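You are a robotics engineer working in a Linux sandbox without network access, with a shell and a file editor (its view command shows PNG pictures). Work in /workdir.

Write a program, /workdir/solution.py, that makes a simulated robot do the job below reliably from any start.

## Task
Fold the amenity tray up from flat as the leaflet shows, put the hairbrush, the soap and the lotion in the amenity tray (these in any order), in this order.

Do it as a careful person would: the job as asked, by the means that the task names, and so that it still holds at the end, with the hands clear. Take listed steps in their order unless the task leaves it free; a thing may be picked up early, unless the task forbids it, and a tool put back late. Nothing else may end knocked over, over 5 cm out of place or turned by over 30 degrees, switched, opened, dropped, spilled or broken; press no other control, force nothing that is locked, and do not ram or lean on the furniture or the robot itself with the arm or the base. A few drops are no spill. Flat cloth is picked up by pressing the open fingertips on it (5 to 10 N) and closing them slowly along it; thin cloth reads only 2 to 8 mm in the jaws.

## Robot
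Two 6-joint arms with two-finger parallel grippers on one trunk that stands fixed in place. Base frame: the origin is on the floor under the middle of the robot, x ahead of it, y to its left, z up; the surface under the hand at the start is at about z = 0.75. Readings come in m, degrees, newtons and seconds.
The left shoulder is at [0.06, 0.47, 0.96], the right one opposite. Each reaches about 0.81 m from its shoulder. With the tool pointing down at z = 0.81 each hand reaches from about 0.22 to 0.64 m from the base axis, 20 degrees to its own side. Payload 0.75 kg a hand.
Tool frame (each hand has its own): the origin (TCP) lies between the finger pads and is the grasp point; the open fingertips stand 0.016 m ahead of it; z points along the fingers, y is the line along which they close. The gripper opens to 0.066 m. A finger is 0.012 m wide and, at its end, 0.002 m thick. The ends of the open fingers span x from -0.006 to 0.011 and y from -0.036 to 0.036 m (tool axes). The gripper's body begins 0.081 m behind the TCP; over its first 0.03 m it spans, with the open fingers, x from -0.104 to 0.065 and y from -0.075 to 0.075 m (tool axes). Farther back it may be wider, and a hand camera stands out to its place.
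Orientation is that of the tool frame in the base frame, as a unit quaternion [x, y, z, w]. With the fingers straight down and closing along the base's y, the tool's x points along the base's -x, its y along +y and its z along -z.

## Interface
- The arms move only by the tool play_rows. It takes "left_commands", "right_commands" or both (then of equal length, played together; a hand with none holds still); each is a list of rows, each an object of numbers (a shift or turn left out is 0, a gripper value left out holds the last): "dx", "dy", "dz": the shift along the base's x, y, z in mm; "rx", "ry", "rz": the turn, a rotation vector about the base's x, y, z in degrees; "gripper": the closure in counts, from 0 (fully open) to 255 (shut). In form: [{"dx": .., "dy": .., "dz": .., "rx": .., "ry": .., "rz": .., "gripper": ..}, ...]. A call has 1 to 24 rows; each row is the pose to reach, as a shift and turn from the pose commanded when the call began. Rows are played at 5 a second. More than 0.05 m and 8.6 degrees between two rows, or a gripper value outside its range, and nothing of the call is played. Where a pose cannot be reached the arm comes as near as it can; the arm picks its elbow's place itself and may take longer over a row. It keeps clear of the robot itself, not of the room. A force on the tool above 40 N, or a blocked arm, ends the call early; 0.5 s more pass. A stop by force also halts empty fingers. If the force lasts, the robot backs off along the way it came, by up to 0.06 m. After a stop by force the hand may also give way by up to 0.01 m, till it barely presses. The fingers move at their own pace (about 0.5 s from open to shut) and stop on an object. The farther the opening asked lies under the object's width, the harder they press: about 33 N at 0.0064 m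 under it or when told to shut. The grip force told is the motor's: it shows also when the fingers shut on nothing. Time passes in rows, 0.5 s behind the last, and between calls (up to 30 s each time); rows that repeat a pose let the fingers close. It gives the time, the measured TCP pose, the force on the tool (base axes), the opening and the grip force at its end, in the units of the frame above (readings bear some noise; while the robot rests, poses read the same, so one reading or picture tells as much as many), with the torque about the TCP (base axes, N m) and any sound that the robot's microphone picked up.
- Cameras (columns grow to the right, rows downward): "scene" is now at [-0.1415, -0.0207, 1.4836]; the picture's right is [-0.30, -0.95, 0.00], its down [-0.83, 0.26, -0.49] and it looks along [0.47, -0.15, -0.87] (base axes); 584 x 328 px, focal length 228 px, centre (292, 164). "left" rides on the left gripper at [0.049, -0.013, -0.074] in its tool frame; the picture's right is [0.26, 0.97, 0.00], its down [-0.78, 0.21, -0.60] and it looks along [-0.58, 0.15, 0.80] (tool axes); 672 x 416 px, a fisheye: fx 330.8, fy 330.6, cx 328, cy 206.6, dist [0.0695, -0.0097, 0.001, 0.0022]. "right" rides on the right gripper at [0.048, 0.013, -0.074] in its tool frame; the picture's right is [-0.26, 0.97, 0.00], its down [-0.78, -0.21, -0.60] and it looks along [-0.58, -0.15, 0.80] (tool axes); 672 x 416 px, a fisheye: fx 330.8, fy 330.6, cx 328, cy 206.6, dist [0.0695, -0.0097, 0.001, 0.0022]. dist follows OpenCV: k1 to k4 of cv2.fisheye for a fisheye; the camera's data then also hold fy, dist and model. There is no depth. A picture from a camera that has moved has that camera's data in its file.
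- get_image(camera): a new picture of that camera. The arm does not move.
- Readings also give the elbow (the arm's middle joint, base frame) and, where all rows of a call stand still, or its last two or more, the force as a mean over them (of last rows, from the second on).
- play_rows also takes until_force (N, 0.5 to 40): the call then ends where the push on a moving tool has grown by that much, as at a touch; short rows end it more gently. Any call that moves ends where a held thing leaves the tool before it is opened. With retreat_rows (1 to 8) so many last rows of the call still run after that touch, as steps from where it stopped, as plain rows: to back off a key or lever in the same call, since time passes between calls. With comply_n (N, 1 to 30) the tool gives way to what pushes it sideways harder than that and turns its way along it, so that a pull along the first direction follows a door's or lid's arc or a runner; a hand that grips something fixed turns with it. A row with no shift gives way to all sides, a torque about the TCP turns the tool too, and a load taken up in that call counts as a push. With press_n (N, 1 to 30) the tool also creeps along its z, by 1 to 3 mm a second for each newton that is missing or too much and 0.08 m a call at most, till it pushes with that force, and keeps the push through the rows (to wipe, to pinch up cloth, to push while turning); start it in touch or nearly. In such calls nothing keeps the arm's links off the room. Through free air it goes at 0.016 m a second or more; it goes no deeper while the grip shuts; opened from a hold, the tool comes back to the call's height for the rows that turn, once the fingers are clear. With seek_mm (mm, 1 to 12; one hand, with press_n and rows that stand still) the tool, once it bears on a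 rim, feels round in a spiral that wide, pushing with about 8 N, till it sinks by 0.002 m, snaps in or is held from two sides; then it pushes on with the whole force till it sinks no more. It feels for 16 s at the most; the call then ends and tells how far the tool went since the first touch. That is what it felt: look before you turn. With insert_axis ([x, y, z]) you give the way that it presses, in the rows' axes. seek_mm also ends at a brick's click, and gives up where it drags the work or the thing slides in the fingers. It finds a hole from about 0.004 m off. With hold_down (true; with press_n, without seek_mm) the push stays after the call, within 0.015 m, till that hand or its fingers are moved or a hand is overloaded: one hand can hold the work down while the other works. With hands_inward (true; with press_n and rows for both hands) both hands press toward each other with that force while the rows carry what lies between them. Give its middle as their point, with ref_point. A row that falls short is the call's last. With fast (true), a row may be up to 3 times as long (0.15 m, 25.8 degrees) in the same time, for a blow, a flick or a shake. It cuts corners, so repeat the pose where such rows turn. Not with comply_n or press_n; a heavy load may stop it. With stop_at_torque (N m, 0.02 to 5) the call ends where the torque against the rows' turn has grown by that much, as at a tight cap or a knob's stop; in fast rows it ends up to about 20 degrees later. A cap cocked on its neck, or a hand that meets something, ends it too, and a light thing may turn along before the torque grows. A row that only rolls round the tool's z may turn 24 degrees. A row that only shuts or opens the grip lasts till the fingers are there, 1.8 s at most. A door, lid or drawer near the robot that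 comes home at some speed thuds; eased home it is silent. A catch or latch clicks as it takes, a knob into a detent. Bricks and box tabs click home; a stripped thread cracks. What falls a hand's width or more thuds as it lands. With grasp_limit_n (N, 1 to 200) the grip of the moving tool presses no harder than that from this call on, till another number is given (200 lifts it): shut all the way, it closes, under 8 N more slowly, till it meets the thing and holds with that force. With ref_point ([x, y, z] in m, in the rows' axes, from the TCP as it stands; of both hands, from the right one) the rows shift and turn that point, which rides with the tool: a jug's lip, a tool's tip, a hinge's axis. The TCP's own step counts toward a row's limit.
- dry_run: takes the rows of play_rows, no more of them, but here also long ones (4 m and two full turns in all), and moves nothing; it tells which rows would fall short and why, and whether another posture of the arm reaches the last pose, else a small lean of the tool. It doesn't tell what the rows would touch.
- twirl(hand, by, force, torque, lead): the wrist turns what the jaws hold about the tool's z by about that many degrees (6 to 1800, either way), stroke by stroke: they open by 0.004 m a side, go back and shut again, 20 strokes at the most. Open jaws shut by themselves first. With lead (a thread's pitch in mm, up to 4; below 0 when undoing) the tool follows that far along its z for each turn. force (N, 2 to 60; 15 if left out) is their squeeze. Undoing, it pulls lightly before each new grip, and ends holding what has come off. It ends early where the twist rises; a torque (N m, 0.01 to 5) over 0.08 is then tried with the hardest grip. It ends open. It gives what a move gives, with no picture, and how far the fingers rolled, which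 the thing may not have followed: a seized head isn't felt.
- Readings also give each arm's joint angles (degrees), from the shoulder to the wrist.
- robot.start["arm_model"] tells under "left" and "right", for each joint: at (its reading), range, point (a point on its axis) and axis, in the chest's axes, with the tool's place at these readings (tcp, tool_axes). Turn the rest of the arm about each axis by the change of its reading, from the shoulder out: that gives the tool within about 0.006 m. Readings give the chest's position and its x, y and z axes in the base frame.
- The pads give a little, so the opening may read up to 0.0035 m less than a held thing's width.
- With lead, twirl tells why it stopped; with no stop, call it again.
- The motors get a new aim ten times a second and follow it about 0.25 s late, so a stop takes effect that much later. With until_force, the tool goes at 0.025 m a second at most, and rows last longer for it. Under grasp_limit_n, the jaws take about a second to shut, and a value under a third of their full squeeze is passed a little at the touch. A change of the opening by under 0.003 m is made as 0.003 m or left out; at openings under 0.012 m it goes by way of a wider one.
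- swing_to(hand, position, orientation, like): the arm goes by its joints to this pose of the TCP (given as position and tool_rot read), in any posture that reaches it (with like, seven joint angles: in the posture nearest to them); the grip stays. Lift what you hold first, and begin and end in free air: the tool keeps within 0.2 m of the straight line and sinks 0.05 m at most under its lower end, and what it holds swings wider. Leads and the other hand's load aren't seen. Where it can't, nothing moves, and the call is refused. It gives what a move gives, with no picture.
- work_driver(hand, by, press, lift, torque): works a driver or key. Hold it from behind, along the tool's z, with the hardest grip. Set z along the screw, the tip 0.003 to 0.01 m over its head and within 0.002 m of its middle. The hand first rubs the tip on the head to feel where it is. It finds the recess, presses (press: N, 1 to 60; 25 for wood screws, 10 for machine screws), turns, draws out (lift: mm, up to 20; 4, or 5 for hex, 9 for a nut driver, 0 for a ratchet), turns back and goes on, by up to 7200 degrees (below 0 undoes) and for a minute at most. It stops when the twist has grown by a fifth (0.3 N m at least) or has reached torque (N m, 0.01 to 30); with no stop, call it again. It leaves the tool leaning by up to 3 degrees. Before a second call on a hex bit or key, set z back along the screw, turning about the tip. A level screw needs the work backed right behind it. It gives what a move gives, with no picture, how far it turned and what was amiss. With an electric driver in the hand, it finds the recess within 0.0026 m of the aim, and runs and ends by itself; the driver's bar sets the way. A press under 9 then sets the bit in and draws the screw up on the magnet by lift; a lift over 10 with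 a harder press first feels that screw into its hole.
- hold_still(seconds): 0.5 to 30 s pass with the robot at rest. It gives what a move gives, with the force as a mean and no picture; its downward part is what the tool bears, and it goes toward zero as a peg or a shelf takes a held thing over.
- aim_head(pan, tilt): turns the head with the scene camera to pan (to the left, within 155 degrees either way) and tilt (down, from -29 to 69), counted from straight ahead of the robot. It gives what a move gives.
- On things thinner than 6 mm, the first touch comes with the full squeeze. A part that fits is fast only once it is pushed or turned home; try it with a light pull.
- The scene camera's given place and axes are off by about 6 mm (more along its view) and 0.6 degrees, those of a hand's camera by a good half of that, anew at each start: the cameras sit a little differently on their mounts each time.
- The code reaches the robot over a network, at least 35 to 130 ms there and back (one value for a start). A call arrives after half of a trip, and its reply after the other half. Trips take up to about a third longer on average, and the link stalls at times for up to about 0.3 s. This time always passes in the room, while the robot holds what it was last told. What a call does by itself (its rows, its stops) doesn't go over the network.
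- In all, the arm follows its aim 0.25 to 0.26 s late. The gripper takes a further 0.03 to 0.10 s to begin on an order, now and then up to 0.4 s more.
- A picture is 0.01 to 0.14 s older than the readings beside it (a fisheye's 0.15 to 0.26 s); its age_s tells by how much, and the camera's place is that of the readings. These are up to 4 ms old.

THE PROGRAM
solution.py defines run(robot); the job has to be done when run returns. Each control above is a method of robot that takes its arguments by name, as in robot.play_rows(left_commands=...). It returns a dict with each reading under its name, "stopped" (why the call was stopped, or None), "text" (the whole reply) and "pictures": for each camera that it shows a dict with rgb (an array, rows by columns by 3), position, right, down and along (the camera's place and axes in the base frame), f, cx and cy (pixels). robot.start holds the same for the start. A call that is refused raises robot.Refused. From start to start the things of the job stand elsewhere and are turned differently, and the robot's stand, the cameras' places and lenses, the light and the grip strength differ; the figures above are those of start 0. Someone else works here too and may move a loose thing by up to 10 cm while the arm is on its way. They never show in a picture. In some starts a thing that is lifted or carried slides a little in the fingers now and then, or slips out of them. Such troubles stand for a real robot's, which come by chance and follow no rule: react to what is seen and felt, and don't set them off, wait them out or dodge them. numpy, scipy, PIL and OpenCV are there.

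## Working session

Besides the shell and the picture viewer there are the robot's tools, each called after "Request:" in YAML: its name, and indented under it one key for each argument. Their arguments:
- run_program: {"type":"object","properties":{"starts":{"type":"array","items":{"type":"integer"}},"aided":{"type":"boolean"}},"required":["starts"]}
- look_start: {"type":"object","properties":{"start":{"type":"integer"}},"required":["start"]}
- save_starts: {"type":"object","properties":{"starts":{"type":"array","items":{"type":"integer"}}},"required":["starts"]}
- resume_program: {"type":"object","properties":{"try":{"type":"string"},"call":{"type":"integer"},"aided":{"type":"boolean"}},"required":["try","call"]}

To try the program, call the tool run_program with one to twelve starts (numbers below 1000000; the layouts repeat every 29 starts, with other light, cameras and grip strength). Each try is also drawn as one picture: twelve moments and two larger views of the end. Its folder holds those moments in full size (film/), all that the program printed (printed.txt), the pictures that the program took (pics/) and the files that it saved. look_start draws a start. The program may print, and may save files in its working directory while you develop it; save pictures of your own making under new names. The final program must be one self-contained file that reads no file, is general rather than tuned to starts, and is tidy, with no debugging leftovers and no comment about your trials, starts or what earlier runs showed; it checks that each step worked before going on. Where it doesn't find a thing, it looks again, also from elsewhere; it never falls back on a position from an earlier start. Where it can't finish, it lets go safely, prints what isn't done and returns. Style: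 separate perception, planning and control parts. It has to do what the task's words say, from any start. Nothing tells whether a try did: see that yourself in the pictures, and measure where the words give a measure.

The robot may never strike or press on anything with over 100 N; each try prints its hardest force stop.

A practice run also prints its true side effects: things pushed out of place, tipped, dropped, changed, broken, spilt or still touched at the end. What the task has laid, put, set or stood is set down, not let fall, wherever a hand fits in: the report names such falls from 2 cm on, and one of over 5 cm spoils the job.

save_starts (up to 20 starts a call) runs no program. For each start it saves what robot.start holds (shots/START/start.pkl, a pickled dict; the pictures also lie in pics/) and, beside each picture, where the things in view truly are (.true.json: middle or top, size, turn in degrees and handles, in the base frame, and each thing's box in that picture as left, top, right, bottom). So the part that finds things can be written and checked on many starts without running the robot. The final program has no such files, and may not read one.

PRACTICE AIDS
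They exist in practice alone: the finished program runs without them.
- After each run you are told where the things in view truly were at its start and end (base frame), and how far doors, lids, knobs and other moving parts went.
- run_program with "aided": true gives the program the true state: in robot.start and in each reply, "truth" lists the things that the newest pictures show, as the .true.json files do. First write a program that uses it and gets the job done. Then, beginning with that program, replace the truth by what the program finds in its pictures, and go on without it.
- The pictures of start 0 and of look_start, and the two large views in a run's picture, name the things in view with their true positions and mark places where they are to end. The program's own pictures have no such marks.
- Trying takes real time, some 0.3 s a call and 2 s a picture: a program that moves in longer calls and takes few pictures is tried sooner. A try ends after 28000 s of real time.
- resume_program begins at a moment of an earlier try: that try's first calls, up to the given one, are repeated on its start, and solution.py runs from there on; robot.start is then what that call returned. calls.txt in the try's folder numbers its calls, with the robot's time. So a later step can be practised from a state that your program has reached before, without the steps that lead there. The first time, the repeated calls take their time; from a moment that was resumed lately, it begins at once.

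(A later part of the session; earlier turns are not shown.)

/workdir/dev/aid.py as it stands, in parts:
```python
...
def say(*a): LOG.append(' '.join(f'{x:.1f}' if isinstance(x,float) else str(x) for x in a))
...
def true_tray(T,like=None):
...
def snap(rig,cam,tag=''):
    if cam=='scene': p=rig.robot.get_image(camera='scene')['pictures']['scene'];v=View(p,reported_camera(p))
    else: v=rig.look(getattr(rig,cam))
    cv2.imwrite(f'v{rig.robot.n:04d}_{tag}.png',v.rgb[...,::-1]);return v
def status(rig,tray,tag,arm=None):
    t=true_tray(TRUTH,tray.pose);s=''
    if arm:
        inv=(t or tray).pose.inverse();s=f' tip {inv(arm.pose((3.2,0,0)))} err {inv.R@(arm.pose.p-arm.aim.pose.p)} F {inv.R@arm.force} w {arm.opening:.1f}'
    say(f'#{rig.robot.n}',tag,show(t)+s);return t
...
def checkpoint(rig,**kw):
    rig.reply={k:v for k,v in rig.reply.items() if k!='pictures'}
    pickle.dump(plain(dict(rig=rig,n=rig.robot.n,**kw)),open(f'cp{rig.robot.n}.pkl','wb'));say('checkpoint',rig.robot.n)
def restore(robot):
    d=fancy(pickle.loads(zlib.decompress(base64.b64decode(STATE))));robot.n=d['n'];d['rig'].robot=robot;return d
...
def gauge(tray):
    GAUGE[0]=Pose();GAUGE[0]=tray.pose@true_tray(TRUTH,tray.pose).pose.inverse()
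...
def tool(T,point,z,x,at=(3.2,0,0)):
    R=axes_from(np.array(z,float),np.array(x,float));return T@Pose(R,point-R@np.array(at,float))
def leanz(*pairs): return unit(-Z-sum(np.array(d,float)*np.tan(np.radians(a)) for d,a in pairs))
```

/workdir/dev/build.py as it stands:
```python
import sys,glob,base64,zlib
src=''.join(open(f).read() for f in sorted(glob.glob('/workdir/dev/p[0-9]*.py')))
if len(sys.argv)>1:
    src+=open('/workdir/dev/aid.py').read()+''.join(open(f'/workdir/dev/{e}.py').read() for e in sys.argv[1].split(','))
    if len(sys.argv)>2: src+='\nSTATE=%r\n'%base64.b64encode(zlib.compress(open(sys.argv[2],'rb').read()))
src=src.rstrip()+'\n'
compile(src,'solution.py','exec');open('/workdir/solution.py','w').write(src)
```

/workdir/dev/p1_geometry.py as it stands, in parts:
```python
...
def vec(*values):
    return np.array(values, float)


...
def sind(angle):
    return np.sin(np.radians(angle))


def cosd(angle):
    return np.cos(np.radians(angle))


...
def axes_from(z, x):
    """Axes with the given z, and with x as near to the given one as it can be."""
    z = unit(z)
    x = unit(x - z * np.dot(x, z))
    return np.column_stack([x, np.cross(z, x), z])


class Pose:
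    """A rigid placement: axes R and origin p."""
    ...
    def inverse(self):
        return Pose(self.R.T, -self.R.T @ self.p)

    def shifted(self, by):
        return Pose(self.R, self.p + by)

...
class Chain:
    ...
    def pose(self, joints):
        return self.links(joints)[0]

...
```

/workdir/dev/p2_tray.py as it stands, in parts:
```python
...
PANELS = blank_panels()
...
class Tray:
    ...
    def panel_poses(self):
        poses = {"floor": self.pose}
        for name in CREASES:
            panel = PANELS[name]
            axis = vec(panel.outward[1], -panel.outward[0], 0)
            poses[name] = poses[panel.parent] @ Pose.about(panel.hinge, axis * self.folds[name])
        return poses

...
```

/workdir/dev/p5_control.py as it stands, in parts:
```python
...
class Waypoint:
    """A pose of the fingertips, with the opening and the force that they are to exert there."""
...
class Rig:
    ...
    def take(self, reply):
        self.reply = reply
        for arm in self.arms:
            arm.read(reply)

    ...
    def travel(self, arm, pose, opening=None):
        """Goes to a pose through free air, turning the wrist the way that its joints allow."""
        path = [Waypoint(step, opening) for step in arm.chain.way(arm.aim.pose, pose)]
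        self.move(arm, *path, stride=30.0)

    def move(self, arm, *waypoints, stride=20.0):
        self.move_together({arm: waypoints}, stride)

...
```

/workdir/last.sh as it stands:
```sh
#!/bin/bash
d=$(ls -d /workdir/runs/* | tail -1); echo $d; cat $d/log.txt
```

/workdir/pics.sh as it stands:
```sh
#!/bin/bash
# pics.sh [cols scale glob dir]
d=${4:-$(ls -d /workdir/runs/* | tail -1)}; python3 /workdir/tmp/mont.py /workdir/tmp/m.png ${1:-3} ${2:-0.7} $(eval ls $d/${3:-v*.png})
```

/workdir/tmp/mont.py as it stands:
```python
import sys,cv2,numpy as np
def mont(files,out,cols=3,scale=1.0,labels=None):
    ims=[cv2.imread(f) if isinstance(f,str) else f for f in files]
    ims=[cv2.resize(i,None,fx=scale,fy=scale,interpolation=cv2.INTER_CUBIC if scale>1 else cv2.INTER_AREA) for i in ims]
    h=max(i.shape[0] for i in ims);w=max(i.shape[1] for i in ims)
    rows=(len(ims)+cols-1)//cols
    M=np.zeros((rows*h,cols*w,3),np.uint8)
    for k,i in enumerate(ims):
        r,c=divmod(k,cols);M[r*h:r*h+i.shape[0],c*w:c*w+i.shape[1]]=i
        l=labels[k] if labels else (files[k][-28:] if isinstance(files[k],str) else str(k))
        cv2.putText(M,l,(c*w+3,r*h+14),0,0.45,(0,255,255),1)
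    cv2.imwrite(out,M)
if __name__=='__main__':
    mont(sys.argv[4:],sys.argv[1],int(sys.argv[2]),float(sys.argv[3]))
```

```bash
cd /workdir; ls runs/012_start22 runs/009_start22 start0 start0/pics shots/22 shots/22/pics; cat runs/012_start22/log.txt; cat runs/012_start22/calls.txt | tail -15; cat dev/x1.py dev/x2.py; cat shots/22/pics/000_scene.true.json | head -c 3500
```

```text
runs/009_start22:
calls.txt
cp33.pkl
film.png
log.txt
printed.txt
solution.py
v0033_.png

runs/012_start22:
calls.txt
cp48.pkl
film
film.png
log.txt
pics
printed.txt
solution.py
v0040_.png
v0045_.png
v0048_.png

shots/22:
pics
start.pkl

shots/22/pics:
000_left.json
000_left.png
000_left.true.json
000_right.json
000_right.png
000_right.true.json
000_scene.json
000_scene.png
000_scene.true.json

start0:
pics

start0/pics:
000_left.json
000_left.png
000_right.json
000_right.png
000_scene.json
000_scene.png
#36 hold [340.5 11.5 85.7] W 0,0 +(e 0,0 o 0,nan,-0) -(e 0,0 o 0,-0,-0) tip [-71.   19.9   6.9] err [ 1.  -0.6  1.1] F [-6.6  2.4 17.1] w 0.0
yaxis [-0.  -1.  -0.3]
#40 down [340.6 11.7 85.7] W 0,0 +(e nan,0 o 0,-0,-0) -(e 0,0 o 0,-0,-0) tip [ 30.2 -80.4  10.8] err [1.4 0.1 1.3] F [4.1 2.4 3.8] w 65.8
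#41 edge [340.5 11.8 85.8] W 0,0 +(e nan,0 o 0,-0,-0) -(e 0,0 o 0,-0,-0) tip [ 29.3 -74.7  10.8] err [ 0.7 -3.6  1.3] F [-5.6 -7.9 -1.8] w 66.1
#42 arc 20 [339.3 12.6 86.5] W 0,1 +(e nan,0 o 0,-0,-0) -(e 0,0 o 0,-0,-0) tip [ 27.7 -71.6  25. ] err [ 0.7 -1.4  0.2] F [-5.3 -6.8 -1.3] w 66.1
#43 arc 40 [339.3 12.6 86.5] W 0,1 +(e nan,0 o 0,-0,-0) -(e 0,0 o 0,-0,-0) tip [ 27.4 -63.5  38.1] err [ 0.3 -0.9 -0.1] F [-3.8 -5.2 -2.5] w 66.1
#44 arc 60 [339.3 12.6 86.5] W 0,1 +(e nan,0 o 0,-0,-0) -(e 0,0 o 0,-0,-0) tip [ 27.3 -51.9  49. ] err [ 0.  -0.9  0.7] F [-5.3 -5.5 -1. ] w 66.1
#46 off [339.3 12.6 86.5] W 0,1 +(e nan,0 o 0,-0,-0) -(e 0,0 o 0,-0,-0) tip [ 26.7 -58.   61.4] err [-0.4  0.3 -0.6] F [3.6 5.3 0.5] w 66.1
#47 wait [339.3 12.6 86.5] W 0,1 +(e nan,0 o 0,-0,-0) -(e 0,0 o 0,-0,-0)
checkpoint 48
34 74.9 s play_rows
35 76.1 s play_rows
36 77.4 s play_rows
37 81.4 s play_rows
38 82.5 s play_rows
39 83.7 s play_rows
40 83.8 s get_image
41 85.8 s play_rows
42 87.4 s play_rows
43 89.0 s play_rows
44 90.6 s play_rows
45 90.7 s get_image
46 91.5 s play_rows
47 97.1 s hold_still
48 97.2 s get_image
def experiment(robot):
    rig=Rig(robot);robot.aim_head(pan=8,tilt=55)
    tray=aided_calibration(rig,Tray(true_tray(TRUTH).pose))
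    snap(rig,'scene');checkpoint(rig,tray=tray)
    for a,p in((rig.left,(400,260)),(rig.right,(330,-20))):
        P=lambda z:Pose(axes_from(-Z,-X),(*p,750+z))
        rig.move(a,Waypoint(P(60),0),P(20))
        for z in(10,6,4,3,2,1,0,-1,-2,-3,0,2,4,8):
            rig.move(a,P(z),stride=3);say(a.name,z,a.pose.p,a.force)
        rig.move(a,P(150))
def experiment(robot):
    d=restore(robot);rig,tray=d['rig'],d['tray'];gauge(tray)
    L=rig.left;T=tray.pose;side=-1;out=side*Y
    def P(A,phi,w):
        d=out*cosd(phi)+Z*sind(phi);z=out*sind(phi)-Z*cosd(phi)
        return T@Pose(axes_from(z,X),A+d*w/2)
    A=out*43.5+Z*3+X*20
    rig.travel(L,P(A+Z*60,-2,66));rig.move(L,P(A+Z*10,-2,66));rig.move(L,P(A+Z*3,-2,66),stride=3);status(rig,tray,'above',L)
    rig.move(L,Waypoint(P(A,-2,66),push=-7*Z),stride=1);snap(rig,'left');status(rig,tray,'down',L)
    L.aim=replace(L.aim,opening=0)
    rig.take(robot.play_rows(left_commands=[{'gripper':255}],grasp_limit_n=4));snap(rig,'left');status(rig,tray,'shut',L);say(rig.reply['left_grasp_force'])
    w=L.opening;A=A+out*(66-w)/2
    if w<45:return
    d=w-48.2
    for phi in range(2,52,4):
        ww=d*cosd(phi)+np.sqrt(48.2**2-(d*sind(phi))**2)
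        rig.move(L,Waypoint(P(A,phi,ww),push=-7*Z),stride=1)
        if phi%12==2:snap(rig,'left')
        status(rig,tray,f'phi {phi}',L)
    rig.grip(L,66);rig.move(L,Waypoint(L.aim.pose.shifted(-L.aim.pose.R[:,2]*40)));snap(rig,'left');status(rig,tray,'off',L)
    for k in range(2):rig.take(robot.hold_still(seconds=5));status(rig,tray,'wait')
{"time_s": 0.0, "things": [{"name": "amenity tray", "centre": [0.337, 0.013, 0.751], "size": [0.196, 0.118, 0.003], "yaw": 85.0, "tilt": 0, "foot_top_z": [0.75, 0.753], "box": [178, 184, 241, 233]}, {"name": "hairbrush", "centre": [0.303, -0.313, 0.768], "size": [0.13, 0.028, 0.02], "yaw": -116.0, "tilt": 0, "foot_top_z": [0.758, 0.778], "box": [275, 167, 308, 178]}, {"name": "amenity tray inside", "top": [0.333, 0.013, 0.753], "size": [0.152, 0.091], "yaw": 85.0}, {"name": "soap", "centre": [0.395, -0.314, 0.769], "size": [0.06, 0.045, 0.022], "yaw": -116.0, "tilt": 0, "foot_top_z": [0.758, 0.78], "box": [272, 150, 288, 163]}, {"name": "lotion", "centre": [0.355, -0.394, 0.795], "size": [0.032, 0.032, 0.075], "yaw": -116.0, "tilt": 0, "foot_top_z": [0.758, 0.833], "box": [298, 143, 306, 159]}, {"name": "amenity tray front wall", "centre": [0.42, 0.006, 0.751], "moves": "turns", "axis": [-0.08, -1.0, 0.0], "pivot": [0.396, 0.008, 0.751], "now": -0.0, "shut_open": [90.0, 0.0], "box": [176, 175, 230, 204]}, {"name": "amenity tray back wall", "centre": [0.255, 0.02, 0.751], "moves": "turns", "axis": [0.08, 1.0, 0.0], "pivot": [0.279, 0.018, 0.751], "now": -0.0, "shut_open": [90.0, 0.0], "box": [185, 209, 244, 245]}, {"name": "amenity tray right outer wall", "centre": [0.347, 0.135, 0.751], "moves": "turns", "axis": [1.0, -0.08, 0.0], "pivot": [0.345, 0.111, 0.751], "now": 0.0, "shut_open": [90.0, 0.0], "box": [164, 204, 184, 240]},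 {"name": "amenity tray left outer wall", "centre": [0.328, -0.109, 0.751], "moves": "turns", "axis": [-1.0, 0.08, 0.0], "pivot": [0.329, -0.085, 0.751], "now": 0.0, "shut_open": [90.0, 0.0], "box": [231, 179, 254, 209]}, {"name": "amenity tray right front ear", "centre": [0.429, 0.127, 0.751], "handles": [[0.426, 0.148, 0.751]], "moves": "turns", "axis": [1.0, -0.08, 0.0], "pivot": [0.429, 0.101, 0.751], "now": 0.0, "shut_open": [90.0, 0.0], "box": [162, 194, 179, 209]}, {"name": "amenity tray right wall top", "centre": [0.349, 0.162, 0.751], "moves": "turns", "axis": [1.0, -0.08, 0.0], "pivot": [0.349, 0.159, 0.751], "now": -0.0, "shut_open": [90.0, 0.0], "box": [162, 210, 169, 239]}, {"name": "amenity tray left front ear", "centre": [0.409, -0.114, 0.751], "handles": [[0.403, -0.135, 0.751]], "moves": "turns", "axis": [-1.0, 0.08, 0.0], "pivot": [0.413, -0.088, 0.751], "now": -0.0, "shut_open": [90.0, 0.0], "box": [226, 173, 243, 183]}, {"name": "amenity tray right back ear", "centre": [0.266, 0.14, 0.751], "handles": [[0.271, 0.161, 0.751]], "moves": "turns", "axis": [1.0, -0.08, 0.0], "pivot": [0.262, 0.114, 0.751], "now": -0.0, "shut_open": [90.0, 0.0], "box": [169, 233, 188, 248]}, {"name": "amenity tray left wall top", "centre": [0.325, -0.136, 0.751], "moves": "turns", "axis": [-1.0, 0.08, 0.0], "pivot": [0.326, -0.133, 0.751], "now": -0.0, "shut_open": [90.0, 0.0], "box": [243, 179, 254, 203]}, {"name": "amenity tray left back ear", "centre": [0.246, -0.101, 0.751], "handles": [[0.248, -0.122, 0.751]], "moves": "turns", "axis": [-1.0, 0.08, 0.0], "pivot": [0.246, -0.075, 0.751], "now": 0.0, "shut_open": [90.0, 0.0], "box": [240, 204, 257, 220]}, {"name": "toiletries board", "centre": [0.346, -0.334, 0.754], "size": [0.17, 0.15, 0.008], "yaw": -116.0, "tilt": 0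, "foot_top_z": [0.75, 0.758], "box": [269, 149, 314, 182]}]}
```

View /workdir/start0/pics/000_scene.png

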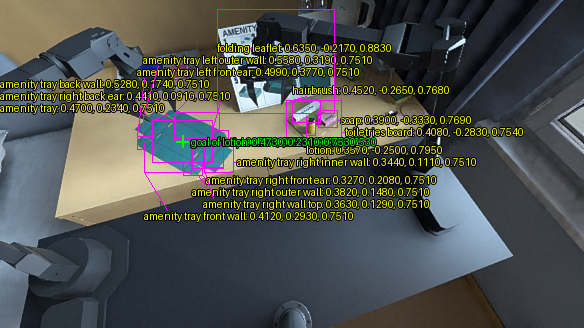

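```bash
cd /workdir; ./pics.sh 2 1.0; ls runs/012_start22/film runs/012_start22/pics
```

```text
runs/012_start22/film:
00_69s.png
01_69s.png
02_69s.png
03_75s.png
04_75s.png
05_81s.png
06_81s.png
07_87s.png
08_87s.png
09_97s.png
10_97s.png
11_97s.png

runs/012_start22/pics:
044_scene.json
044_scene.png
053_left.json
053_left.png
059_left.json
059_left.png
063_left.json
063_left.png
```

View /workdir/tmp/m.png

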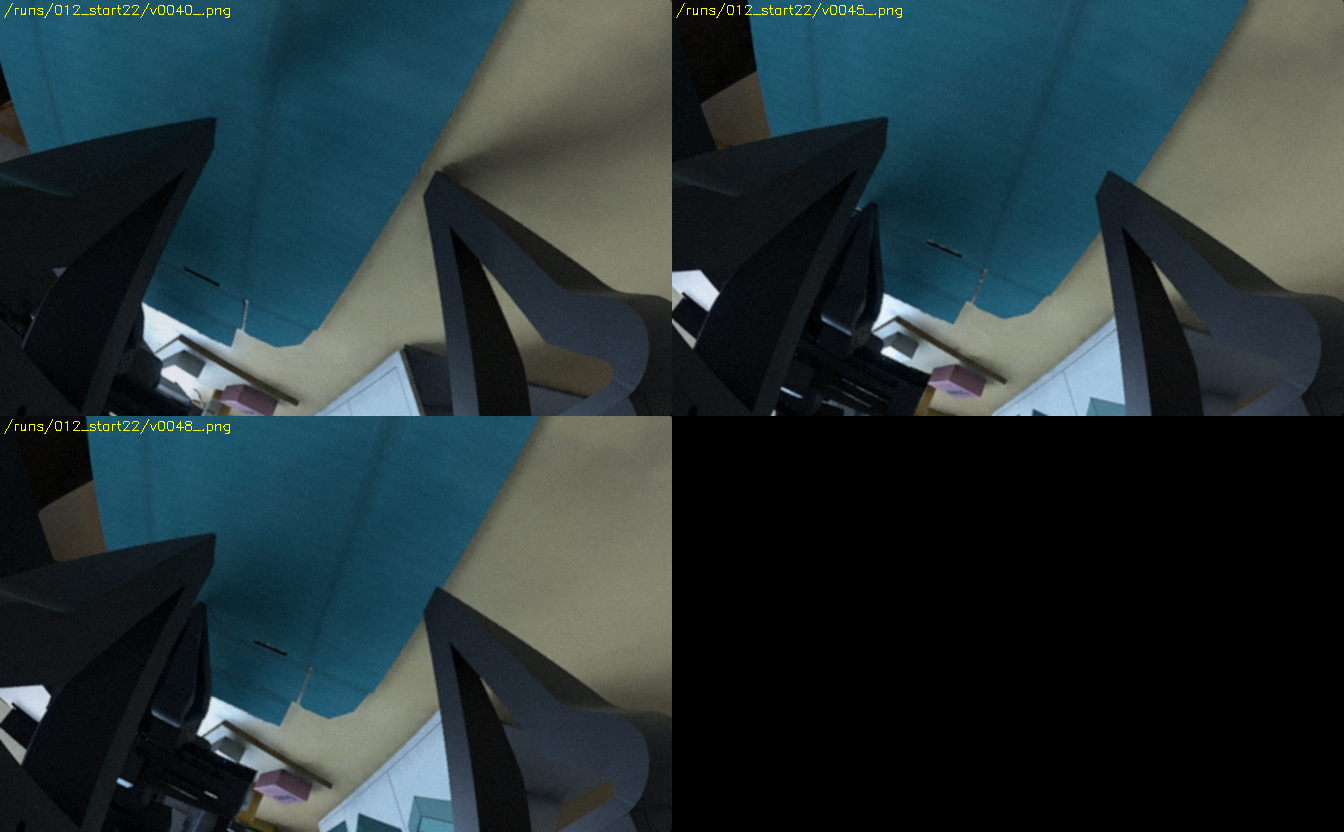

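View /workdir/runs/012_start22/film.png

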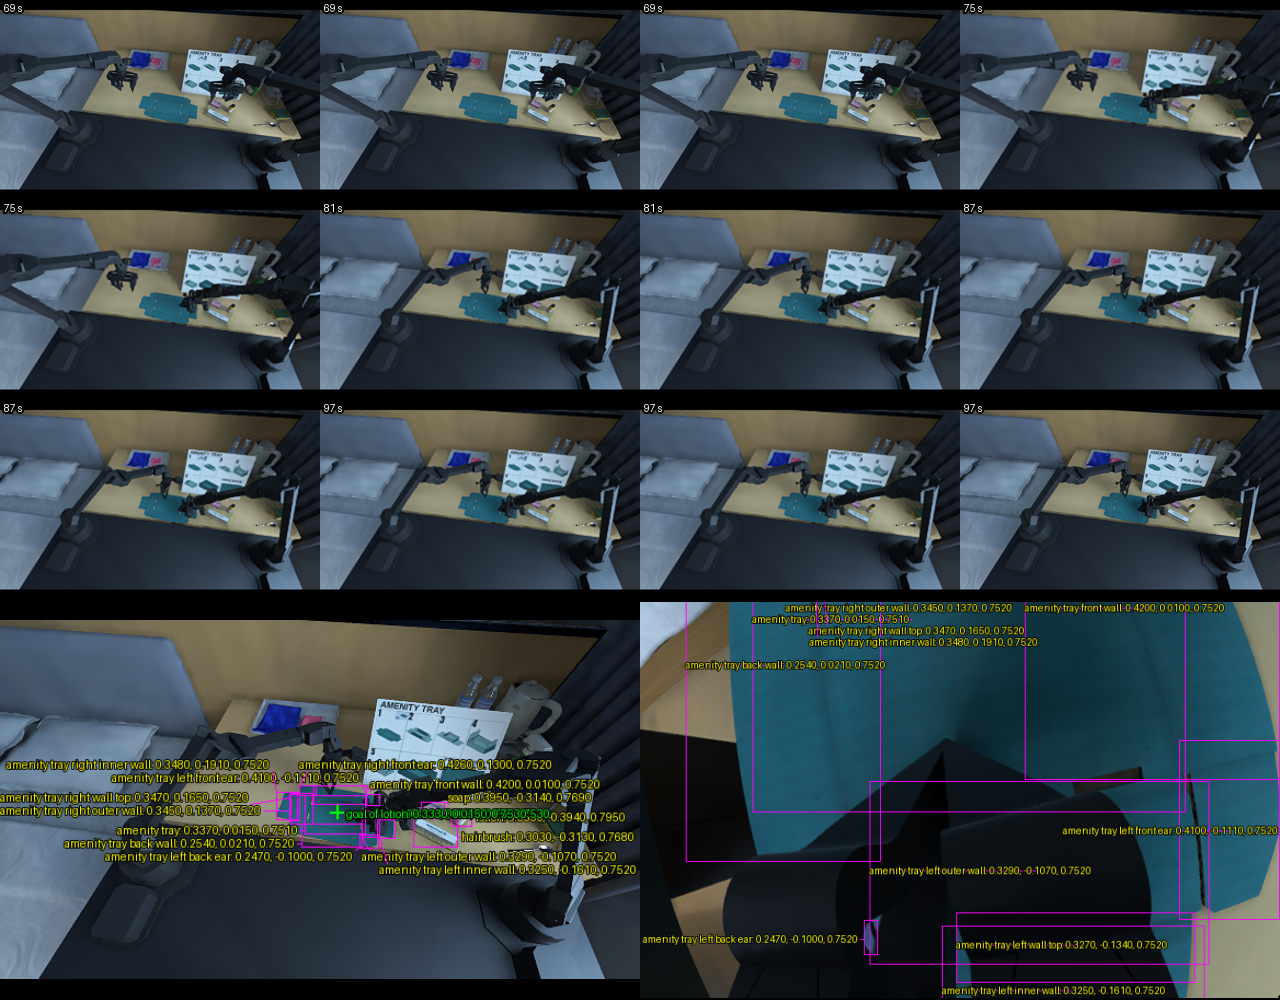

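```bash
cd /workdir; cat > dev/x4.py <<'EOF'
def experiment(robot):
    d=restore(robot);rig,tray=d['rig'],d['tray'];gauge(tray)
    L,R=rig.left,rig.right;T=tray.pose;out=-Y
    H=lambda z:tool(T,vec(-30,20,3+z),leanz((-X,45)),X,(-1.7,0,0))
    rig.travel(R,H(60),0);rig.move(R,H(5));rig.move(R,Waypoint(H(0),push=-16*Z),stride=2);status(rig,tray,'hold',R)
    snap(rig,'scene');T=true_tray(TRUTH,T).pose
    P=lambda r,th,n=0,lean=15:tool(T,vec(50,0,1.5)+out*59+(out*cosd(th)+Z*sind(th))*r+n*(out*sind(th)-Z*cosd(th)),leanz((out,lean)),X,(3.2,33,0))
    O=T.R@out
    rig.travel(L,P(54,0,-60));rig.move(L,P(54,0,-5));rig.move(L,Waypoint(P(54,0,1),push=-5*Z),stride=2);status(rig,tray,'down',L)
    rig.move(L,Waypoint(P(48,0,1),push=-5*Z),Waypoint(P(48,0,1),push=-4*Z-12*O),stride=1.5);status(rig,tray,'edge',L)
    for a in(0,1,2,4,6,8,11,14,18,22,26,30,40,50,60):
        rig.move(L,Waypoint(P(48,a,1),push=-12*(O*cosd(a)+Z*sind(a))));t=status(rig,tray,f'arc {a}',L);say('   ',t.folds['wall',-1],L.pose((3.2,33,0))[2]-750)
    snap(rig,'left');rig.move(L,P(60,60));status(rig,tray,'off',L)
    rig.take(robot.hold_still(seconds=5));t=status(rig,tray,'wait');snap(rig,'left')
    checkpoint(rig,tray=tray)
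EOF
python3 dev/build.py x4 runs/009_start22/cp33.pkl
```

```text
(no output)
```

Request:
resume_program:
  try: "009_start22"
  call: 33
  aided: true

```text
start 22: the program ran to its end; ended at 106 s after 28 calls; force stops 0; side effects: amenity is still touched; picture: runs/013_start22/film.png
truly, at the start (base frame, m): amenity tray middle [0.337, 0.013, 0.751], turned 85.0 degrees; hairbrush middle [0.303, -0.313, 0.768], turned -116.0 degrees; amenity tray inside top [0.333, 0.013, 0.753], turned 85.0 degrees; soap middle [0.395, -0.314, 0.769], turned -116.0 degrees; lotion middle [0.355, -0.394, 0.795], turned -116.0 degrees; amenity tray front wall middle [0.42, 0.006, 0.751], turned to -0.0 degrees (shut 90.0, open 0.0); amenity tray back wall middle [0.255, 0.02, 0.751], turned to -0.0 degrees (shut 90.0, open 0.0); amenity tray right outer wall middle [0.347, 0.135, 0.751], turned to 0.0 degrees (shut 90.0, open 0.0); amenity tray left outer wall middle [0.328, -0.109, 0.751], turned to 0.0 degrees (shut 90.0, open 0.0); amenity tray right front ear middle [0.429, 0.127, 0.751], turned to 0.0 degrees (shut 90.0, open 0.0); amenity tray right wall top middle [0.349, 0.162, 0.751], turned to -0.0 degrees (shut 90.0, open 0.0); amenity tray left front ear middle [0.409, -0.114, 0.751], turned to -0.0 degrees (shut 90.0, open 0.0); amenity tray right back ear middle [0.266, 0.14, 0.751], turned to -0.0 degrees (shut 90.0, open 0.0); amenity tray left wall top middle [0.325, -0.136, 0.751], turned to -0.0 degrees (shut 90.0, open 0.0); amenity tray left back ear middle [0.246, -0.101, 0.751], turned to 0.0 degrees (shut 90.0, open 0.0); toiletries board middle [0.346, -0.334, 0.754], turned -116.0 degrees
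truly, at the end (base frame, m): amenity tray middle [0.335, 0.016, 0.751], turned 87.0 degrees; hairbrush middle [0.303, -0.313, 0.768], turned -116.0 degrees; amenity tray inside top [0.331, 0.017, 0.753], turned 87.0 degrees; soap middle [0.395, -0.314, 0.769], turned -116.0 degrees; lotion middle [0.355, -0.394, 0.795], turned -116.0 degrees; amenity tray back wall middle [0.252, 0.02, 0.752], turned to 0.0 degrees (shut 90.0, open 0.0); amenity tray front wall middle [0.419, 0.012, 0.752], turned to 1.0 degrees (shut 90.0, open 0.0); amenity tray left outer wall middle [0.33, -0.106, 0.752], turned to 0.1 degrees (shut 90.0, open 0.0); amenity tray left back ear middle [0.248, -0.1, 0.752], turned to 0.0 degrees (shut 90.0, open 0.0); amenity tray right front ear middle [0.423, 0.133, 0.752], turned to 0.0 degrees (shut 90.0, open 0.0); amenity tray left wall top middle [0.328, -0.133, 0.752], turned to -0.0 degrees (shut 90.0, open 0.0); amenity tray right outer wall middle [0.341, 0.139, 0.752], turned to 0.0 degrees (shut 90.0, open 0.0); amenity tray left front ear middle [0.411, -0.108, 0.752], turned to 0.0 degrees (shut 90.0, open 0.0); amenity tray left inner wall middle [0.327, -0.16, 0.752], turned to -0.0 degrees (shut 90.0, open 0.0); amenity tray right wall top middle [0.343, 0.166, 0.752], turned to -0.0 degrees (shut 90.0, open 0.0); amenity tray right inner wall middle [0.344, 0.193, 0.752], turned to -0.0 degrees (shut 90.0, open 0.0)
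truly, parts that move: amenity tray front wall turns from 90 (shut) to 0 (open) degrees: -0 at the start, -0 to 3.5 on the way, 1 at the end; amenity tray back wall turns from 90 (shut) to 0 (open) degrees: -0 at the start, -0 to -0 on the way, 0 at the end; amenity tray right outer wall turns from 90 (shut) to 0 (open) degrees: 0 at the start, 0 to 0 on the way, 0 at the end; amenity tray left outer wall turns from 90 (shut) to 0 (open) degrees: 0 at the start, 0 to 0.1 on the way, 0.1 at the end; amenity tray right front ear turns from 90 (shut) to 0 (open) degrees: 0 at the start, 0 to 0 on the way, 0 at the end; amenity tray right wall top turns from 90 (shut) to 0 (open) degrees: -0 at the start, -0 to -0 on the way, -0 at the end; amenity tray left front ear turns from 90 (shut) to 0 (open) degrees: -0 at the start, -0 to -0 on the way, 0 at the end; amenity tray right back ear turns from 90 (shut) to 0 (open) degrees: -0 at the start, -0 to -0 on the way, 0 at the end
```

```bash
cd /workdir; ./last.sh
```

```text
/workdir/runs/013_start22
#37 hold [340.6 11.6 85.7] W 0,0 +(e 0,0 o 0,-0,nan) -(e 0,0 o 0,-0,-0) tip [-27.5  20.5   7.9] err [ 0.1 -0.2  1.4] F [-6.2  2.9 17.4] w 0.0
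#41 down [340.6 11.7 85.7] W 0,0 +(e nan,0 o 0,-0,-0) -(e 0,0 o 0,-0,-0) tip [ 51.6 -81.8   9.7] err [ 1.8 -0.7  0.6] F [6.4 5.3 9.2] w 65.5
#42 edge [340.1 12.5 86.1] W 0,0 +(e nan,0 o 0,-0,-0) -(e 0,0 o 0,-0,-0) tip [ 51.2 -74.7  10.5] err [2.6 1.3 1.4] F [-2.7 -7.7 -0.6] w 66.1
#43 arc 0 [339.9 12.6 86.3] W 0,0 +(e nan,0 o 0,-0,-0) -(e 0,0 o 0,-0,-0) tip [ 51.3 -74.5  10.6] err [3.1 1.8 1.6] F [-2.6 -6.9 -1.4] w 66.1
    0.1 1.5
#44 arc 1 [339.2 13.3 86.6] W 0,1 +(e nan,0 o 0,-0,-0) -(e 0,0 o 0,-0,-0) tip [ 51.4 -74.7  11.5] err [4.2 2.7 1.6] F [ 2.1 -2.2 -2. ] w 66.1
    0.6 2.2
#45 arc 2 [339.2 13.3 86.6] W 0,1 +(e nan,0 o 0,-0,-0) -(e 0,0 o 0,-0,-0) tip [ 51.3 -74.8  11.7] err [4.3 2.7 1. ] F [ 0.4 -4.4 -1.5] w 66.1
    0.9 2.4
#46 arc 4 [339.2 13.3 86.7] W 0,1 +(e nan,0 o 0,-0,-0) -(e 0,0 o 0,-0,-0) tip [ 51.3 -74.7  11.6] err [ 4.3  2.6 -0.8] F [ -6.5 -10.7  -2.5] w 66.1
    0.8 2.4
#47 arc 6 [338.6 13.6 87.1] W 0,3 +(e nan,0 o 0,-0,-0) -(e 0,0 o 0,-0,-0) tip [ 51.5 -74.5  13.4] err [ 5.3  3.7 -0.7] F [ 3.1 -0.9 -1.3] w 66.1
    2.8 4.0
#48 arc 8 [338.5 13.6 87.1] W 0,3 +(e nan,0 o 0,-0,-0) -(e 0,0 o 0,-0,-0) tip [ 51.6 -74.6  13.5] err [ 5.4  3.5 -2.3] F [ -5.8 -10.4  -2.3] w 66.1
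    2.9 4.0
#49 arc 11 [338.5 13.6 87.2] W 0,3 +(e nan,0 o 0,-0,-0) -(e 0,0 o 0,-0,-0) tip [ 51.6 -74.6  13.5] err [ 5.5  3.3 -4.8] F [ -5.1 -11.   -3.6] w 66.1
    2.9 4.0
#50 arc 14 [338.0 13.7 87.4] W 0,4 +(e nan,0 o 0,-0,-0) -(e 0,0 o 0,-0,-0) tip [ 51.8 -74.4  14.7] err [ 6.   3.7 -6. ] F [ -5.6 -10.6  -3.6] w 66.1
    3.5 5.2
#51 arc 18 [337.8 13.6 87.5] W 0,1 +(e nan,0 o 0,-0,-0) -(e 0,0 o 0,-0,-0) tip [ 43.  -62.4  18.4] err [-2.8 15.2 -5.6] F [-6.2 -6.4 -1.7] w 66.1
    1.1 8.5
#52 arc 22 [337.8 13.6 87.5] W 0,1 +(e nan,0 o 0,-0,-0) -(e 0,0 o 0,-0,-0) tip [ 43.4 -61.7  19.8] err [-2.4 14.7 -7.4] F [-6.6 -6.5 -2.3] w 66.1
    1.1 9.9
#53 arc 26 [337.8 13.6 87.5] W 0,1 +(e nan,0 o 0,-0,-0) -(e 0,0 o 0,-0,-0) tip [ 44.  -61.1  23. ] err [-1.8 14.1 -7.2] F [-6.3 -6.1 -1.5] w 66.1
    1.1 13.1
#54 arc 30 [337.8 13.7 87.5] W 0,1 +(e nan,0 o 0,-0,-0) -(e 0,0 o 0,-0,-0) tip [ 43.8 -61.1  25.3] err [-2.  12.5 -8. ] F [-6.5 -4.9 -1.7] w 66.1
    1.1 15.4
#55 arc 40 [337.8 13.7 87.5] W 0,1 +(e nan,0 o 0,-0,-0) -(e 0,0 o 0,-0,-0) tip [ 45.8 -58.   30.9] err [-0.1 11.  -9.2] F [-5.4 -6.6 -1. ] w 66.1
    1.1 21.1
#56 arc 50 [337.8 13.7 87.5] W 0,1 +(e nan,0 o 0,-0,-0) -(e 0,0 o 0,-0,-0) tip [ 47.2 -53.4  35.7] err [  1.1   9.8 -10.5] F [-6.1 -6.1 -1. ] w 66.1
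    1.1 25.9
#57 arc 60 [337.8 13.8 87.5] W 0,1 +(e nan,0 o 0,-0,-0) -(e 0,0 o 0,-0,-0) tip [ 48.3 -47.9  39.7] err [  2.1   8.5 -11.5] F [-4.4 -4.8 -1.8] w 66.1
    1.1 30.1
#59 off [337.8 13.9 87.5] W 0,1 +(e nan,0 o 0,-0,-0) -(e 0,0 o 0,-0,-0) tip [ 48.2 -59.5  54.2] err [ 2.2  2.  -7.8] F [4.1 2.9 0.2] w 66.1
#60 wait [338.0 14.1 87.4] W 0,1 +(e nan,0 o 0,-0,-0) -(e 0,0 o 0,-0,-0)
checkpoint 61
```

```bash
cd /workdir; cat > dev/x5.py <<'EOF'
def experiment(robot):
    d=restore(robot);rig,tray=d['rig'],d['tray'];gauge(tray)
    L=rig.left;T=tray.pose;side=-1;out=side*Y
    def P(dA,phi,h=0,w=None):
        d=out*cosd(phi)+Z*sind(phi);z=out*sind(phi)-Z*cosd(phi)
        w=w or dA*cosd(phi)+np.sqrt(48.2**2-(dA*sind(phi))**2)
        return T@Pose(axes_from(z,X),out*(59-dA)+Z*(3+h)+X*20+d*w/2),w
    def W(dA,phi,sq=3):
        p,w=P(dA,phi);return Waypoint(p,w-sq,push=-20*Z)
    rig.travel(L,P(15.5,-2.2,60,66)[0]);rig.move(L,P(15.5,-2.2,8,66)[0]);rig.move(L,P(15.5,-2.2,0,66)[0],stride=3)
    rig.move(L,Waypoint(P(15.5,-2.2,0,66)[0],push=-20*Z),stride=1);snap(rig,'left');status(rig,tray,'down',L)
    rig.move(L,W(13,-2.2),W(13,-2.2));snap(rig,'left');status(rig,tray,'shut',L);say(rig.reply['left_grasp_force'])
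    for dA,phi in((12,4),(10.5,10),(9,20),(7.5,30),(6,40)):
        rig.move(L,W(dA,phi),stride=3);status(rig,tray,f'phi {phi}',L);say('   ',rig.reply['left_grasp_force'],T.inverse()(L.pose((3.2,-L.opening/2,0))),T.inverse()(L.pose((3.2,L.opening/2,0))))
        snap(rig,'left')
    rig.move(L,Waypoint(P(6,40,2)[0],66));rig.move(L,Waypoint(L.aim.pose.shifted(-L.aim.pose.R[:,2]*40)));snap(rig,'left');status(rig,tray,'off',L)
    for k in range(2):rig.take(robot.hold_still(seconds=5));status(rig,tray,'wait')
    checkpoint(rig,tray=tray)
EOF
python3 dev/build.py x5 runs/009_start22/cp33.pkl
```

```text
(no output)
```

Request:
resume_program:
  try: "009_start22"
  call: 33
  aided: true

```text
start 22: the program ran to its end; ended at 100 s after 22 calls; force stops 0; side effects: none; picture: runs/014_start22/film.png
truly, at the start (base frame, m): amenity tray middle [0.337, 0.013, 0.751], turned 85.0 degrees; hairbrush middle [0.303, -0.313, 0.768], turned -116.0 degrees; amenity tray inside top [0.333, 0.013, 0.753], turned 85.0 degrees; soap middle [0.395, -0.314, 0.769], turned -116.0 degrees; lotion middle [0.355, -0.394, 0.795], turned -116.0 degrees; amenity tray front wall middle [0.42, 0.006, 0.751], turned to -0.0 degrees (shut 90.0, open 0.0); amenity tray back wall middle [0.255, 0.02, 0.751], turned to -0.0 degrees (shut 90.0, open 0.0); amenity tray right outer wall middle [0.347, 0.135, 0.751], turned to 0.0 degrees (shut 90.0, open 0.0); amenity tray left outer wall middle [0.328, -0.109, 0.751], turned to 0.0 degrees (shut 90.0, open 0.0); amenity tray right front ear middle [0.429, 0.127, 0.751], turned to 0.0 degrees (shut 90.0, open 0.0); amenity tray right wall top middle [0.349, 0.162, 0.751], turned to -0.0 degrees (shut 90.0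, open 0.0); amenity tray left front ear middle [0.409, -0.114, 0.751], turned to -0.0 degrees (shut 90.0, open 0.0); amenity tray right back ear middle [0.266, 0.14, 0.751], turned to -0.0 degrees (shut 90.0, open 0.0); amenity tray left wall top middle [0.325, -0.136, 0.751], turned to -0.0 degrees (shut 90.0, open 0.0); amenity tray left back ear middle [0.246, -0.101, 0.751], turned to 0.0 degrees (shut 90.0, open 0.0); toiletries board middle [0.346, -0.334, 0.754], turned -116.0 degrees
truly, at the end (base frame, m): amenity tray middle [0.335, 0.013, 0.751], turned 86.0 degrees; hairbrush middle [0.303, -0.313, 0.768], turned -116.0 degrees; amenity tray inside top [0.331, 0.014, 0.753], turned 86.0 degrees; soap middle [0.395, -0.314, 0.769], turned -116.0 degrees; lotion middle [0.355, -0.394, 0.795], turned -116.0 degrees; amenity tray front wall middle [0.418, 0.007, 0.752], turned to 0.1 degrees (shut 90.0, open 0.0); amenity tray right front ear middle [0.426, 0.127, 0.752], turned to 0.0 degrees (shut 90.0, open 0.0); amenity tray right outer wall middle [0.344, 0.135, 0.752], turned to 0.0 degrees (shut 90.0, open 0.0); amenity tray back wall middle [0.252, 0.02, 0.752], turned to 0.0 degrees (shut 90.0, open 0.0); amenity tray left front ear middle [0.407, -0.113, 0.752], turned to 0.0 degrees (shut 90.0, open 0.0); amenity tray left outer wall middle [0.325, -0.109, 0.752], turned to 0.0 degrees (shut 90.0, open 0.0); amenity tray right back ear middle [0.263, 0.14, 0.752], turned to 0.0 degrees (shut 90.0, open 0.0); amenity tray right inner wall middle [0.348, 0.189, 0.752], turned to -0.0 degrees (shut 90.0, open 0.0); amenity tray left wall top middle [0.323, -0.136, 0.752], turned to 0.0 degrees (shut 90.0, open 0.0); amenity tray left back ear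 middle [0.244, -0.101, 0.752], turned to 0.0 degrees (shut 90.0, open 0.0); amenity tray left inner wall middle [0.321, -0.163, 0.752], turned to 0.0 degrees (shut 90.0, open 0.0)
truly, parts that move: amenity tray front wall turns from 90 (shut) to 0 (open) degrees: -0 at the start, -0 to 7.9 on the way, 0.1 at the end; amenity tray back wall turns from 90 (shut) to 0 (open) degrees: -0 at the start, -0 to -0 on the way, 0 at the end; amenity tray right outer wall turns from 90 (shut) to 0 (open) degrees: 0 at the start, 0 to 0 on the way, 0 at the end; amenity tray left outer wall turns from 90 (shut) to 0 (open) degrees: 0 at the start, 0 to 0 on the way, 0 at the end; amenity tray right front ear turns from 90 (shut) to 0 (open) degrees: 0 at the start, 0 to 0 on the way, 0 at the end; amenity tray right wall top turns from 90 (shut) to 0 (open) degrees: -0 at the start, -0 to -0 on the way, 0 at the end; amenity tray left front ear turns from 90 (shut) to 0 (open) degrees: -0 at the start, -0 to -0 on the way, 0 at the end; amenity tray right back ear turns from 90 (shut) to 0 (open) degrees: -0 at the start, -0 to -0 on the way, 0 at the end
```

```bash
cd /workdir; ./last.sh; ./pics.sh 3 0.66
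```

```text
/workdir/runs/014_start22
#38 down [339.9 10.6 85.7] W -0,0 +(e 0,0 o 0,-0,-0) -(e nan,0 o 0,-0,-0) tip [ 23.7 -76.3   2.3] err [0.5 0.1 0.6] F [ 3.3  1.5 19.7] w 65.8
#40 shut [340.6 10.4 85.6] W -0,-0 +(e 0,0 o 0,-0,-0) -(e nan,0 o 0,0,-0) tip [ 23.8 -75.1   2.2] err [0.4 0.7 0.4] F [ 1.3  0.5 20.3] w 62.7
8.6
#41 phi 4 [340.6 10.4 85.6] W -0,8 +(e 0,0 o 0,-0,-0) -(e 0,0 o 0,0,nan) tip [ 23.9 -74.9   5.7] err [0.5 1.3 0.7] F [-4.2 -3.6 10.6] w 62.2
    7.9 [ 23.8 -44.7   3.9] [  23.6 -106.8    7.6]
#43 phi 10 [338.0 10.6 85.9] W 0,0 +(e 0,0 o 0,0,-0) -(e 0,0 o 0,0,nan) tip [ 23.5 -77.1   8.4] err [0.5 2.1 0.3] F [-3.4 -1.3 10.8] w 54.6
    0.1 [ 23.7 -48.2   3.9] [  23.8 -102.1   12.8]
#45 phi 20 [338.0 10.6 85.9] W 0,0 +(e 0,0 o 0,0,-0) -(e 0,0 o 0,0,nan) tip [ 23.5 -75.7  12.8] err [0.5 2.9 0.2] F [-2.6 -2.2 10.2] w 54.3
    0.1 [ 23.7 -48.1   3.9] [ 23.6 -99.4  21.8]
#47 phi 30 [338.4 10.6 85.8] W 0,0 +(e 0,0 o 0,0,-0) -(e 0,0 o 0,0,nan) tip [ 23.6 -72.1  16.5] err [ 0.4  4.5 -0.2] F [-1.3  1.  11.6] w 50.1
    0.1 [ 23.5 -48.8   4.2] [ 23.7 -92.4  28.7]
#49 phi 40 [338.4 10.6 85.8] W 0,0 +(e 0,0 o 0,0,-0) -(e 0,0 o 0,0,nan) tip [ 23.4 -69.7  20.3] err [0.2 5.  0.4] F [ 1.4  2.7 15.1] w 49.8
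    0.0 [ 23.5 -48.9   4.5] [ 23.4 -87.4  36.1]
#53 off [337.4 10.7 85.8] W 0,0 +(e 0,0 o 0,0,-0) -(e 0,0 o 0,0,nan) tip [ 22.9 -50.4  53.2] err [-0.3 -0.4  0.7] F [-3.5 -1.4 -2.1] w 65.8
#54 wait [337.4 10.7 85.8] W 0,0 +(e 0,0 o 0,0,-0) -(e 0,0 o 0,0,nan)
#55 wait [337.4 10.7 85.8] W 0,0 +(e 0,0 o 0,0,-0) -(e 0,0 o 0,0,nan)
checkpoint 55
```

```bash
cd /workdir; cat > dev/x6.py <<'EOF'
def pinch_up(rig,L,tray,key,along,N,close,phis):
    T=true_tray(TRUTH,tray.pose).pose;pn=PANELS[key];out=pn.outward;h=pn.hinge*(1,1,0)+along
    r={'wall':48.2,'ear':55.3,'inner':46.6}[key[0]];xd=X if key[0]=='wall' else Y
    def P(dA,phi,hh=0,w=None):
        d=out*cosd(phi)+Z*sind(phi);z=out*sind(phi)-Z*cosd(phi)
        w=w or dA*cosd(phi)+np.sqrt(r**2-(dA*sind(phi))**2)
        return T@Pose(axes_from(z,xd),h-out*dA+Z*(3+hh)+d*w/2),w
    dA=66-r-2.5
    rig.travel(L,P(dA,-2.6,50,66)[0],66);rig.move(L,P(dA,-2.6,8,66)[0]);rig.move(L,P(dA,-2.6,0,66)[0],stride=3)
    rig.move(L,Waypoint(P(dA,-2.6,0,66)[0],push=-N*Z),stride=1);snap(rig,'left')
    say(key,N,close)
    for phi in phis:
        rig.move(L,Waypoint(P(dA-1,phi)[0],close,push=-N*Z),stride=3)
        t=true_tray(TRUTH,T);pp=t.panel_poses()[key].inverse();tips=[L.pose((3.2,s*L.opening/2,0)) for s in(1,-1)]
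        A,B=sorted(tips,key=lambda p:(T.inverse()(p)-h)@out);b=pp(B)-h;a=t.pose.inverse()(A)-h
        say(f'  phi {phi} ang {t.folds[key]:.1f} B r {b@out:.1f} z {b[2]:.1f} A {a@out:.1f} z {a[2]:.1f} w {L.opening:.1f} G',rig.reply['left_grasp_force'],'F',T.R.T@L.force)
        if phi>4 and t.folds[key]<1.5: break
    snap(rig,'left')
    rig.move(L,Waypoint(P(dA-1,phi,2)[0],66));rig.move(L,Waypoint(L.aim.pose.shifted(-L.aim.pose.R[:,2]*60)));snap(rig,'scene');status(rig,tray,'off',L)
def experiment(robot):
    d=restore(robot);rig,tray=d['rig'],d['tray'];gauge(tray)
    L=rig.left
    pinch_up(rig,L,tray,('wall',-1),X*20,25,58,(-2.6,0,2,4,6,8,10,13,16,20,25,30,40))
    pinch_up(rig,L,tray,('wall',-1),X*20,28,50,(-2.6,0,3,6,10,15,20,25,30,40))
    pinch_up(rig,L,tray,('ear',1,-1),-Y*78,20,59,(-2.6,0,3,6,10,15,20,25,30,40))
    checkpoint(rig,tray=tray)
EOF
python3 dev/build.py x6 runs/009_start22/cp33.pkl
```

```text
(no output)
```

Request:
resume_program:
  try: "009_start22"
  call: 33
  aided: true

```text
start 22: the program ran to its end; ended at 114 s after 44 calls; force stops 0; side effects: none; picture: runs/015_start22/film.png
truly, at the start (base frame, m): amenity tray middle [0.337, 0.013, 0.751], turned 85.0 degrees; hairbrush middle [0.303, -0.313, 0.768], turned -116.0 degrees; amenity tray inside top [0.333, 0.013, 0.753], turned 85.0 degrees; soap middle [0.395, -0.314, 0.769], turned -116.0 degrees; lotion middle [0.355, -0.394, 0.795], turned -116.0 degrees; amenity tray front wall middle [0.42, 0.006, 0.751], turned to -0.0 degrees (shut 90.0, open 0.0); amenity tray back wall middle [0.255, 0.02, 0.751], turned to -0.0 degrees (shut 90.0, open 0.0); amenity tray right outer wall middle [0.347, 0.135, 0.751], turned to 0.0 degrees (shut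 90.0, open 0.0); amenity tray left outer wall middle [0.328, -0.109, 0.751], turned to 0.0 degrees (shut 90.0, open 0.0); amenity tray right front ear middle [0.429, 0.127, 0.751], turned to 0.0 degrees (shut 90.0, open 0.0); amenity tray right wall top middle [0.349, 0.162, 0.751], turned to -0.0 degrees (shut 90.0, open 0.0); amenity tray left front ear middle [0.409, -0.114, 0.751], turned to -0.0 degrees (shut 90.0, open 0.0); amenity tray right back ear middle [0.266, 0.14, 0.751], turned to -0.0 degrees (shut 90.0, open 0.0); amenity tray left wall top middle [0.325, -0.136, 0.751], turned to -0.0 degrees (shut 90.0, open 0.0); amenity tray left back ear middle [0.246, -0.101, 0.751], turned to 0.0 degrees (shut 90.0, open 0.0); toiletries board middle [0.346, -0.334, 0.754], turned -116.0 degrees
truly, at the end (base frame, m): amenity tray middle [0.332, 0.015, 0.752], turned 86.0 degrees; hairbrush middle [0.303, -0.313, 0.768], turned -116.0 degrees; amenity tray inside top [0.328, 0.015, 0.753], turned 86.0 degrees; soap middle [0.395, -0.314, 0.769], turned -116.0 degrees; lotion middle [0.355, -0.394, 0.795], turned -116.0 degrees; amenity tray right front ear middle [0.422, 0.13, 0.752], turned to 1.2 degrees (shut 90.0, open 0.0); amenity tray right outer wall middle [0.34, 0.137, 0.752], turned to 0.1 degrees (shut 90.0, open 0.0); amenity tray right wall top middle [0.342, 0.164, 0.752], turned to -0.0 degrees (shut 90.0, open 0.0); amenity tray right inner wall middle [0.344, 0.191, 0.752], turned to -0.0 degrees (shut 90.0, open 0.0); amenity tray front wall middle [0.415, 0.009, 0.751], turned to -0.0 degrees (shut 90.0, open 0.0); amenity tray right back ear middle [0.259, 0.14, 0.752], turned to 0.0 degrees (shut 90.0, open 0.0); amenity tray back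 wall middle [0.249, 0.02, 0.752], turned to 0.0 degrees (shut 90.0, open 0.0); left desk drawer middle [0.416, 0.235, 0.628], slid to 0.0 (shut 0.0, open 0.36); amenity tray left inner wall middle [0.32, -0.162, 0.752], turned to -0.0 degrees (shut 90.0, open 0.0); toiletries board middle [0.346, -0.334, 0.754], turned -116.0 degrees; amenity tray left front ear middle [0.406, -0.111, 0.752], turned to 0.1 degrees (shut 90.0, open 0.0)
truly, parts that move: amenity tray front wall turns from 90 (shut) to 0 (open) degrees: -0 at the start, -0 to 11.7 on the way, -0 at the end; amenity tray back wall turns from 90 (shut) to 0 (open) degrees: -0 at the start, -0 to -0 on the way, 0 at the end; amenity tray right outer wall turns from 90 (shut) to 0 (open) degrees: 0 at the start, 0 to 0.1 on the way, 0.1 at the end; amenity tray left outer wall turns from 90 (shut) to 0 (open) degrees: 0 at the start, 0 to 0.1 on the way, 0.1 at the end; amenity tray right front ear turns from 90 (shut) to 0 (open) degrees: 0 at the start, 0 to 1.2 on the way, 1.2 at the end; amenity tray right wall top turns from 90 (shut) to 0 (open) degrees: -0 at the start, -0 to -0 on the way, -0 at the end; amenity tray left front ear turns from 90 (shut) to 0 (open) degrees: -0 at the start, -0 to 0.1 on the way, 0.1 at the end; amenity tray right back ear turns from 90 (shut) to 0 (open) degrees: -0 at the start, -0 to -0 on the way, 0 at the end
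```

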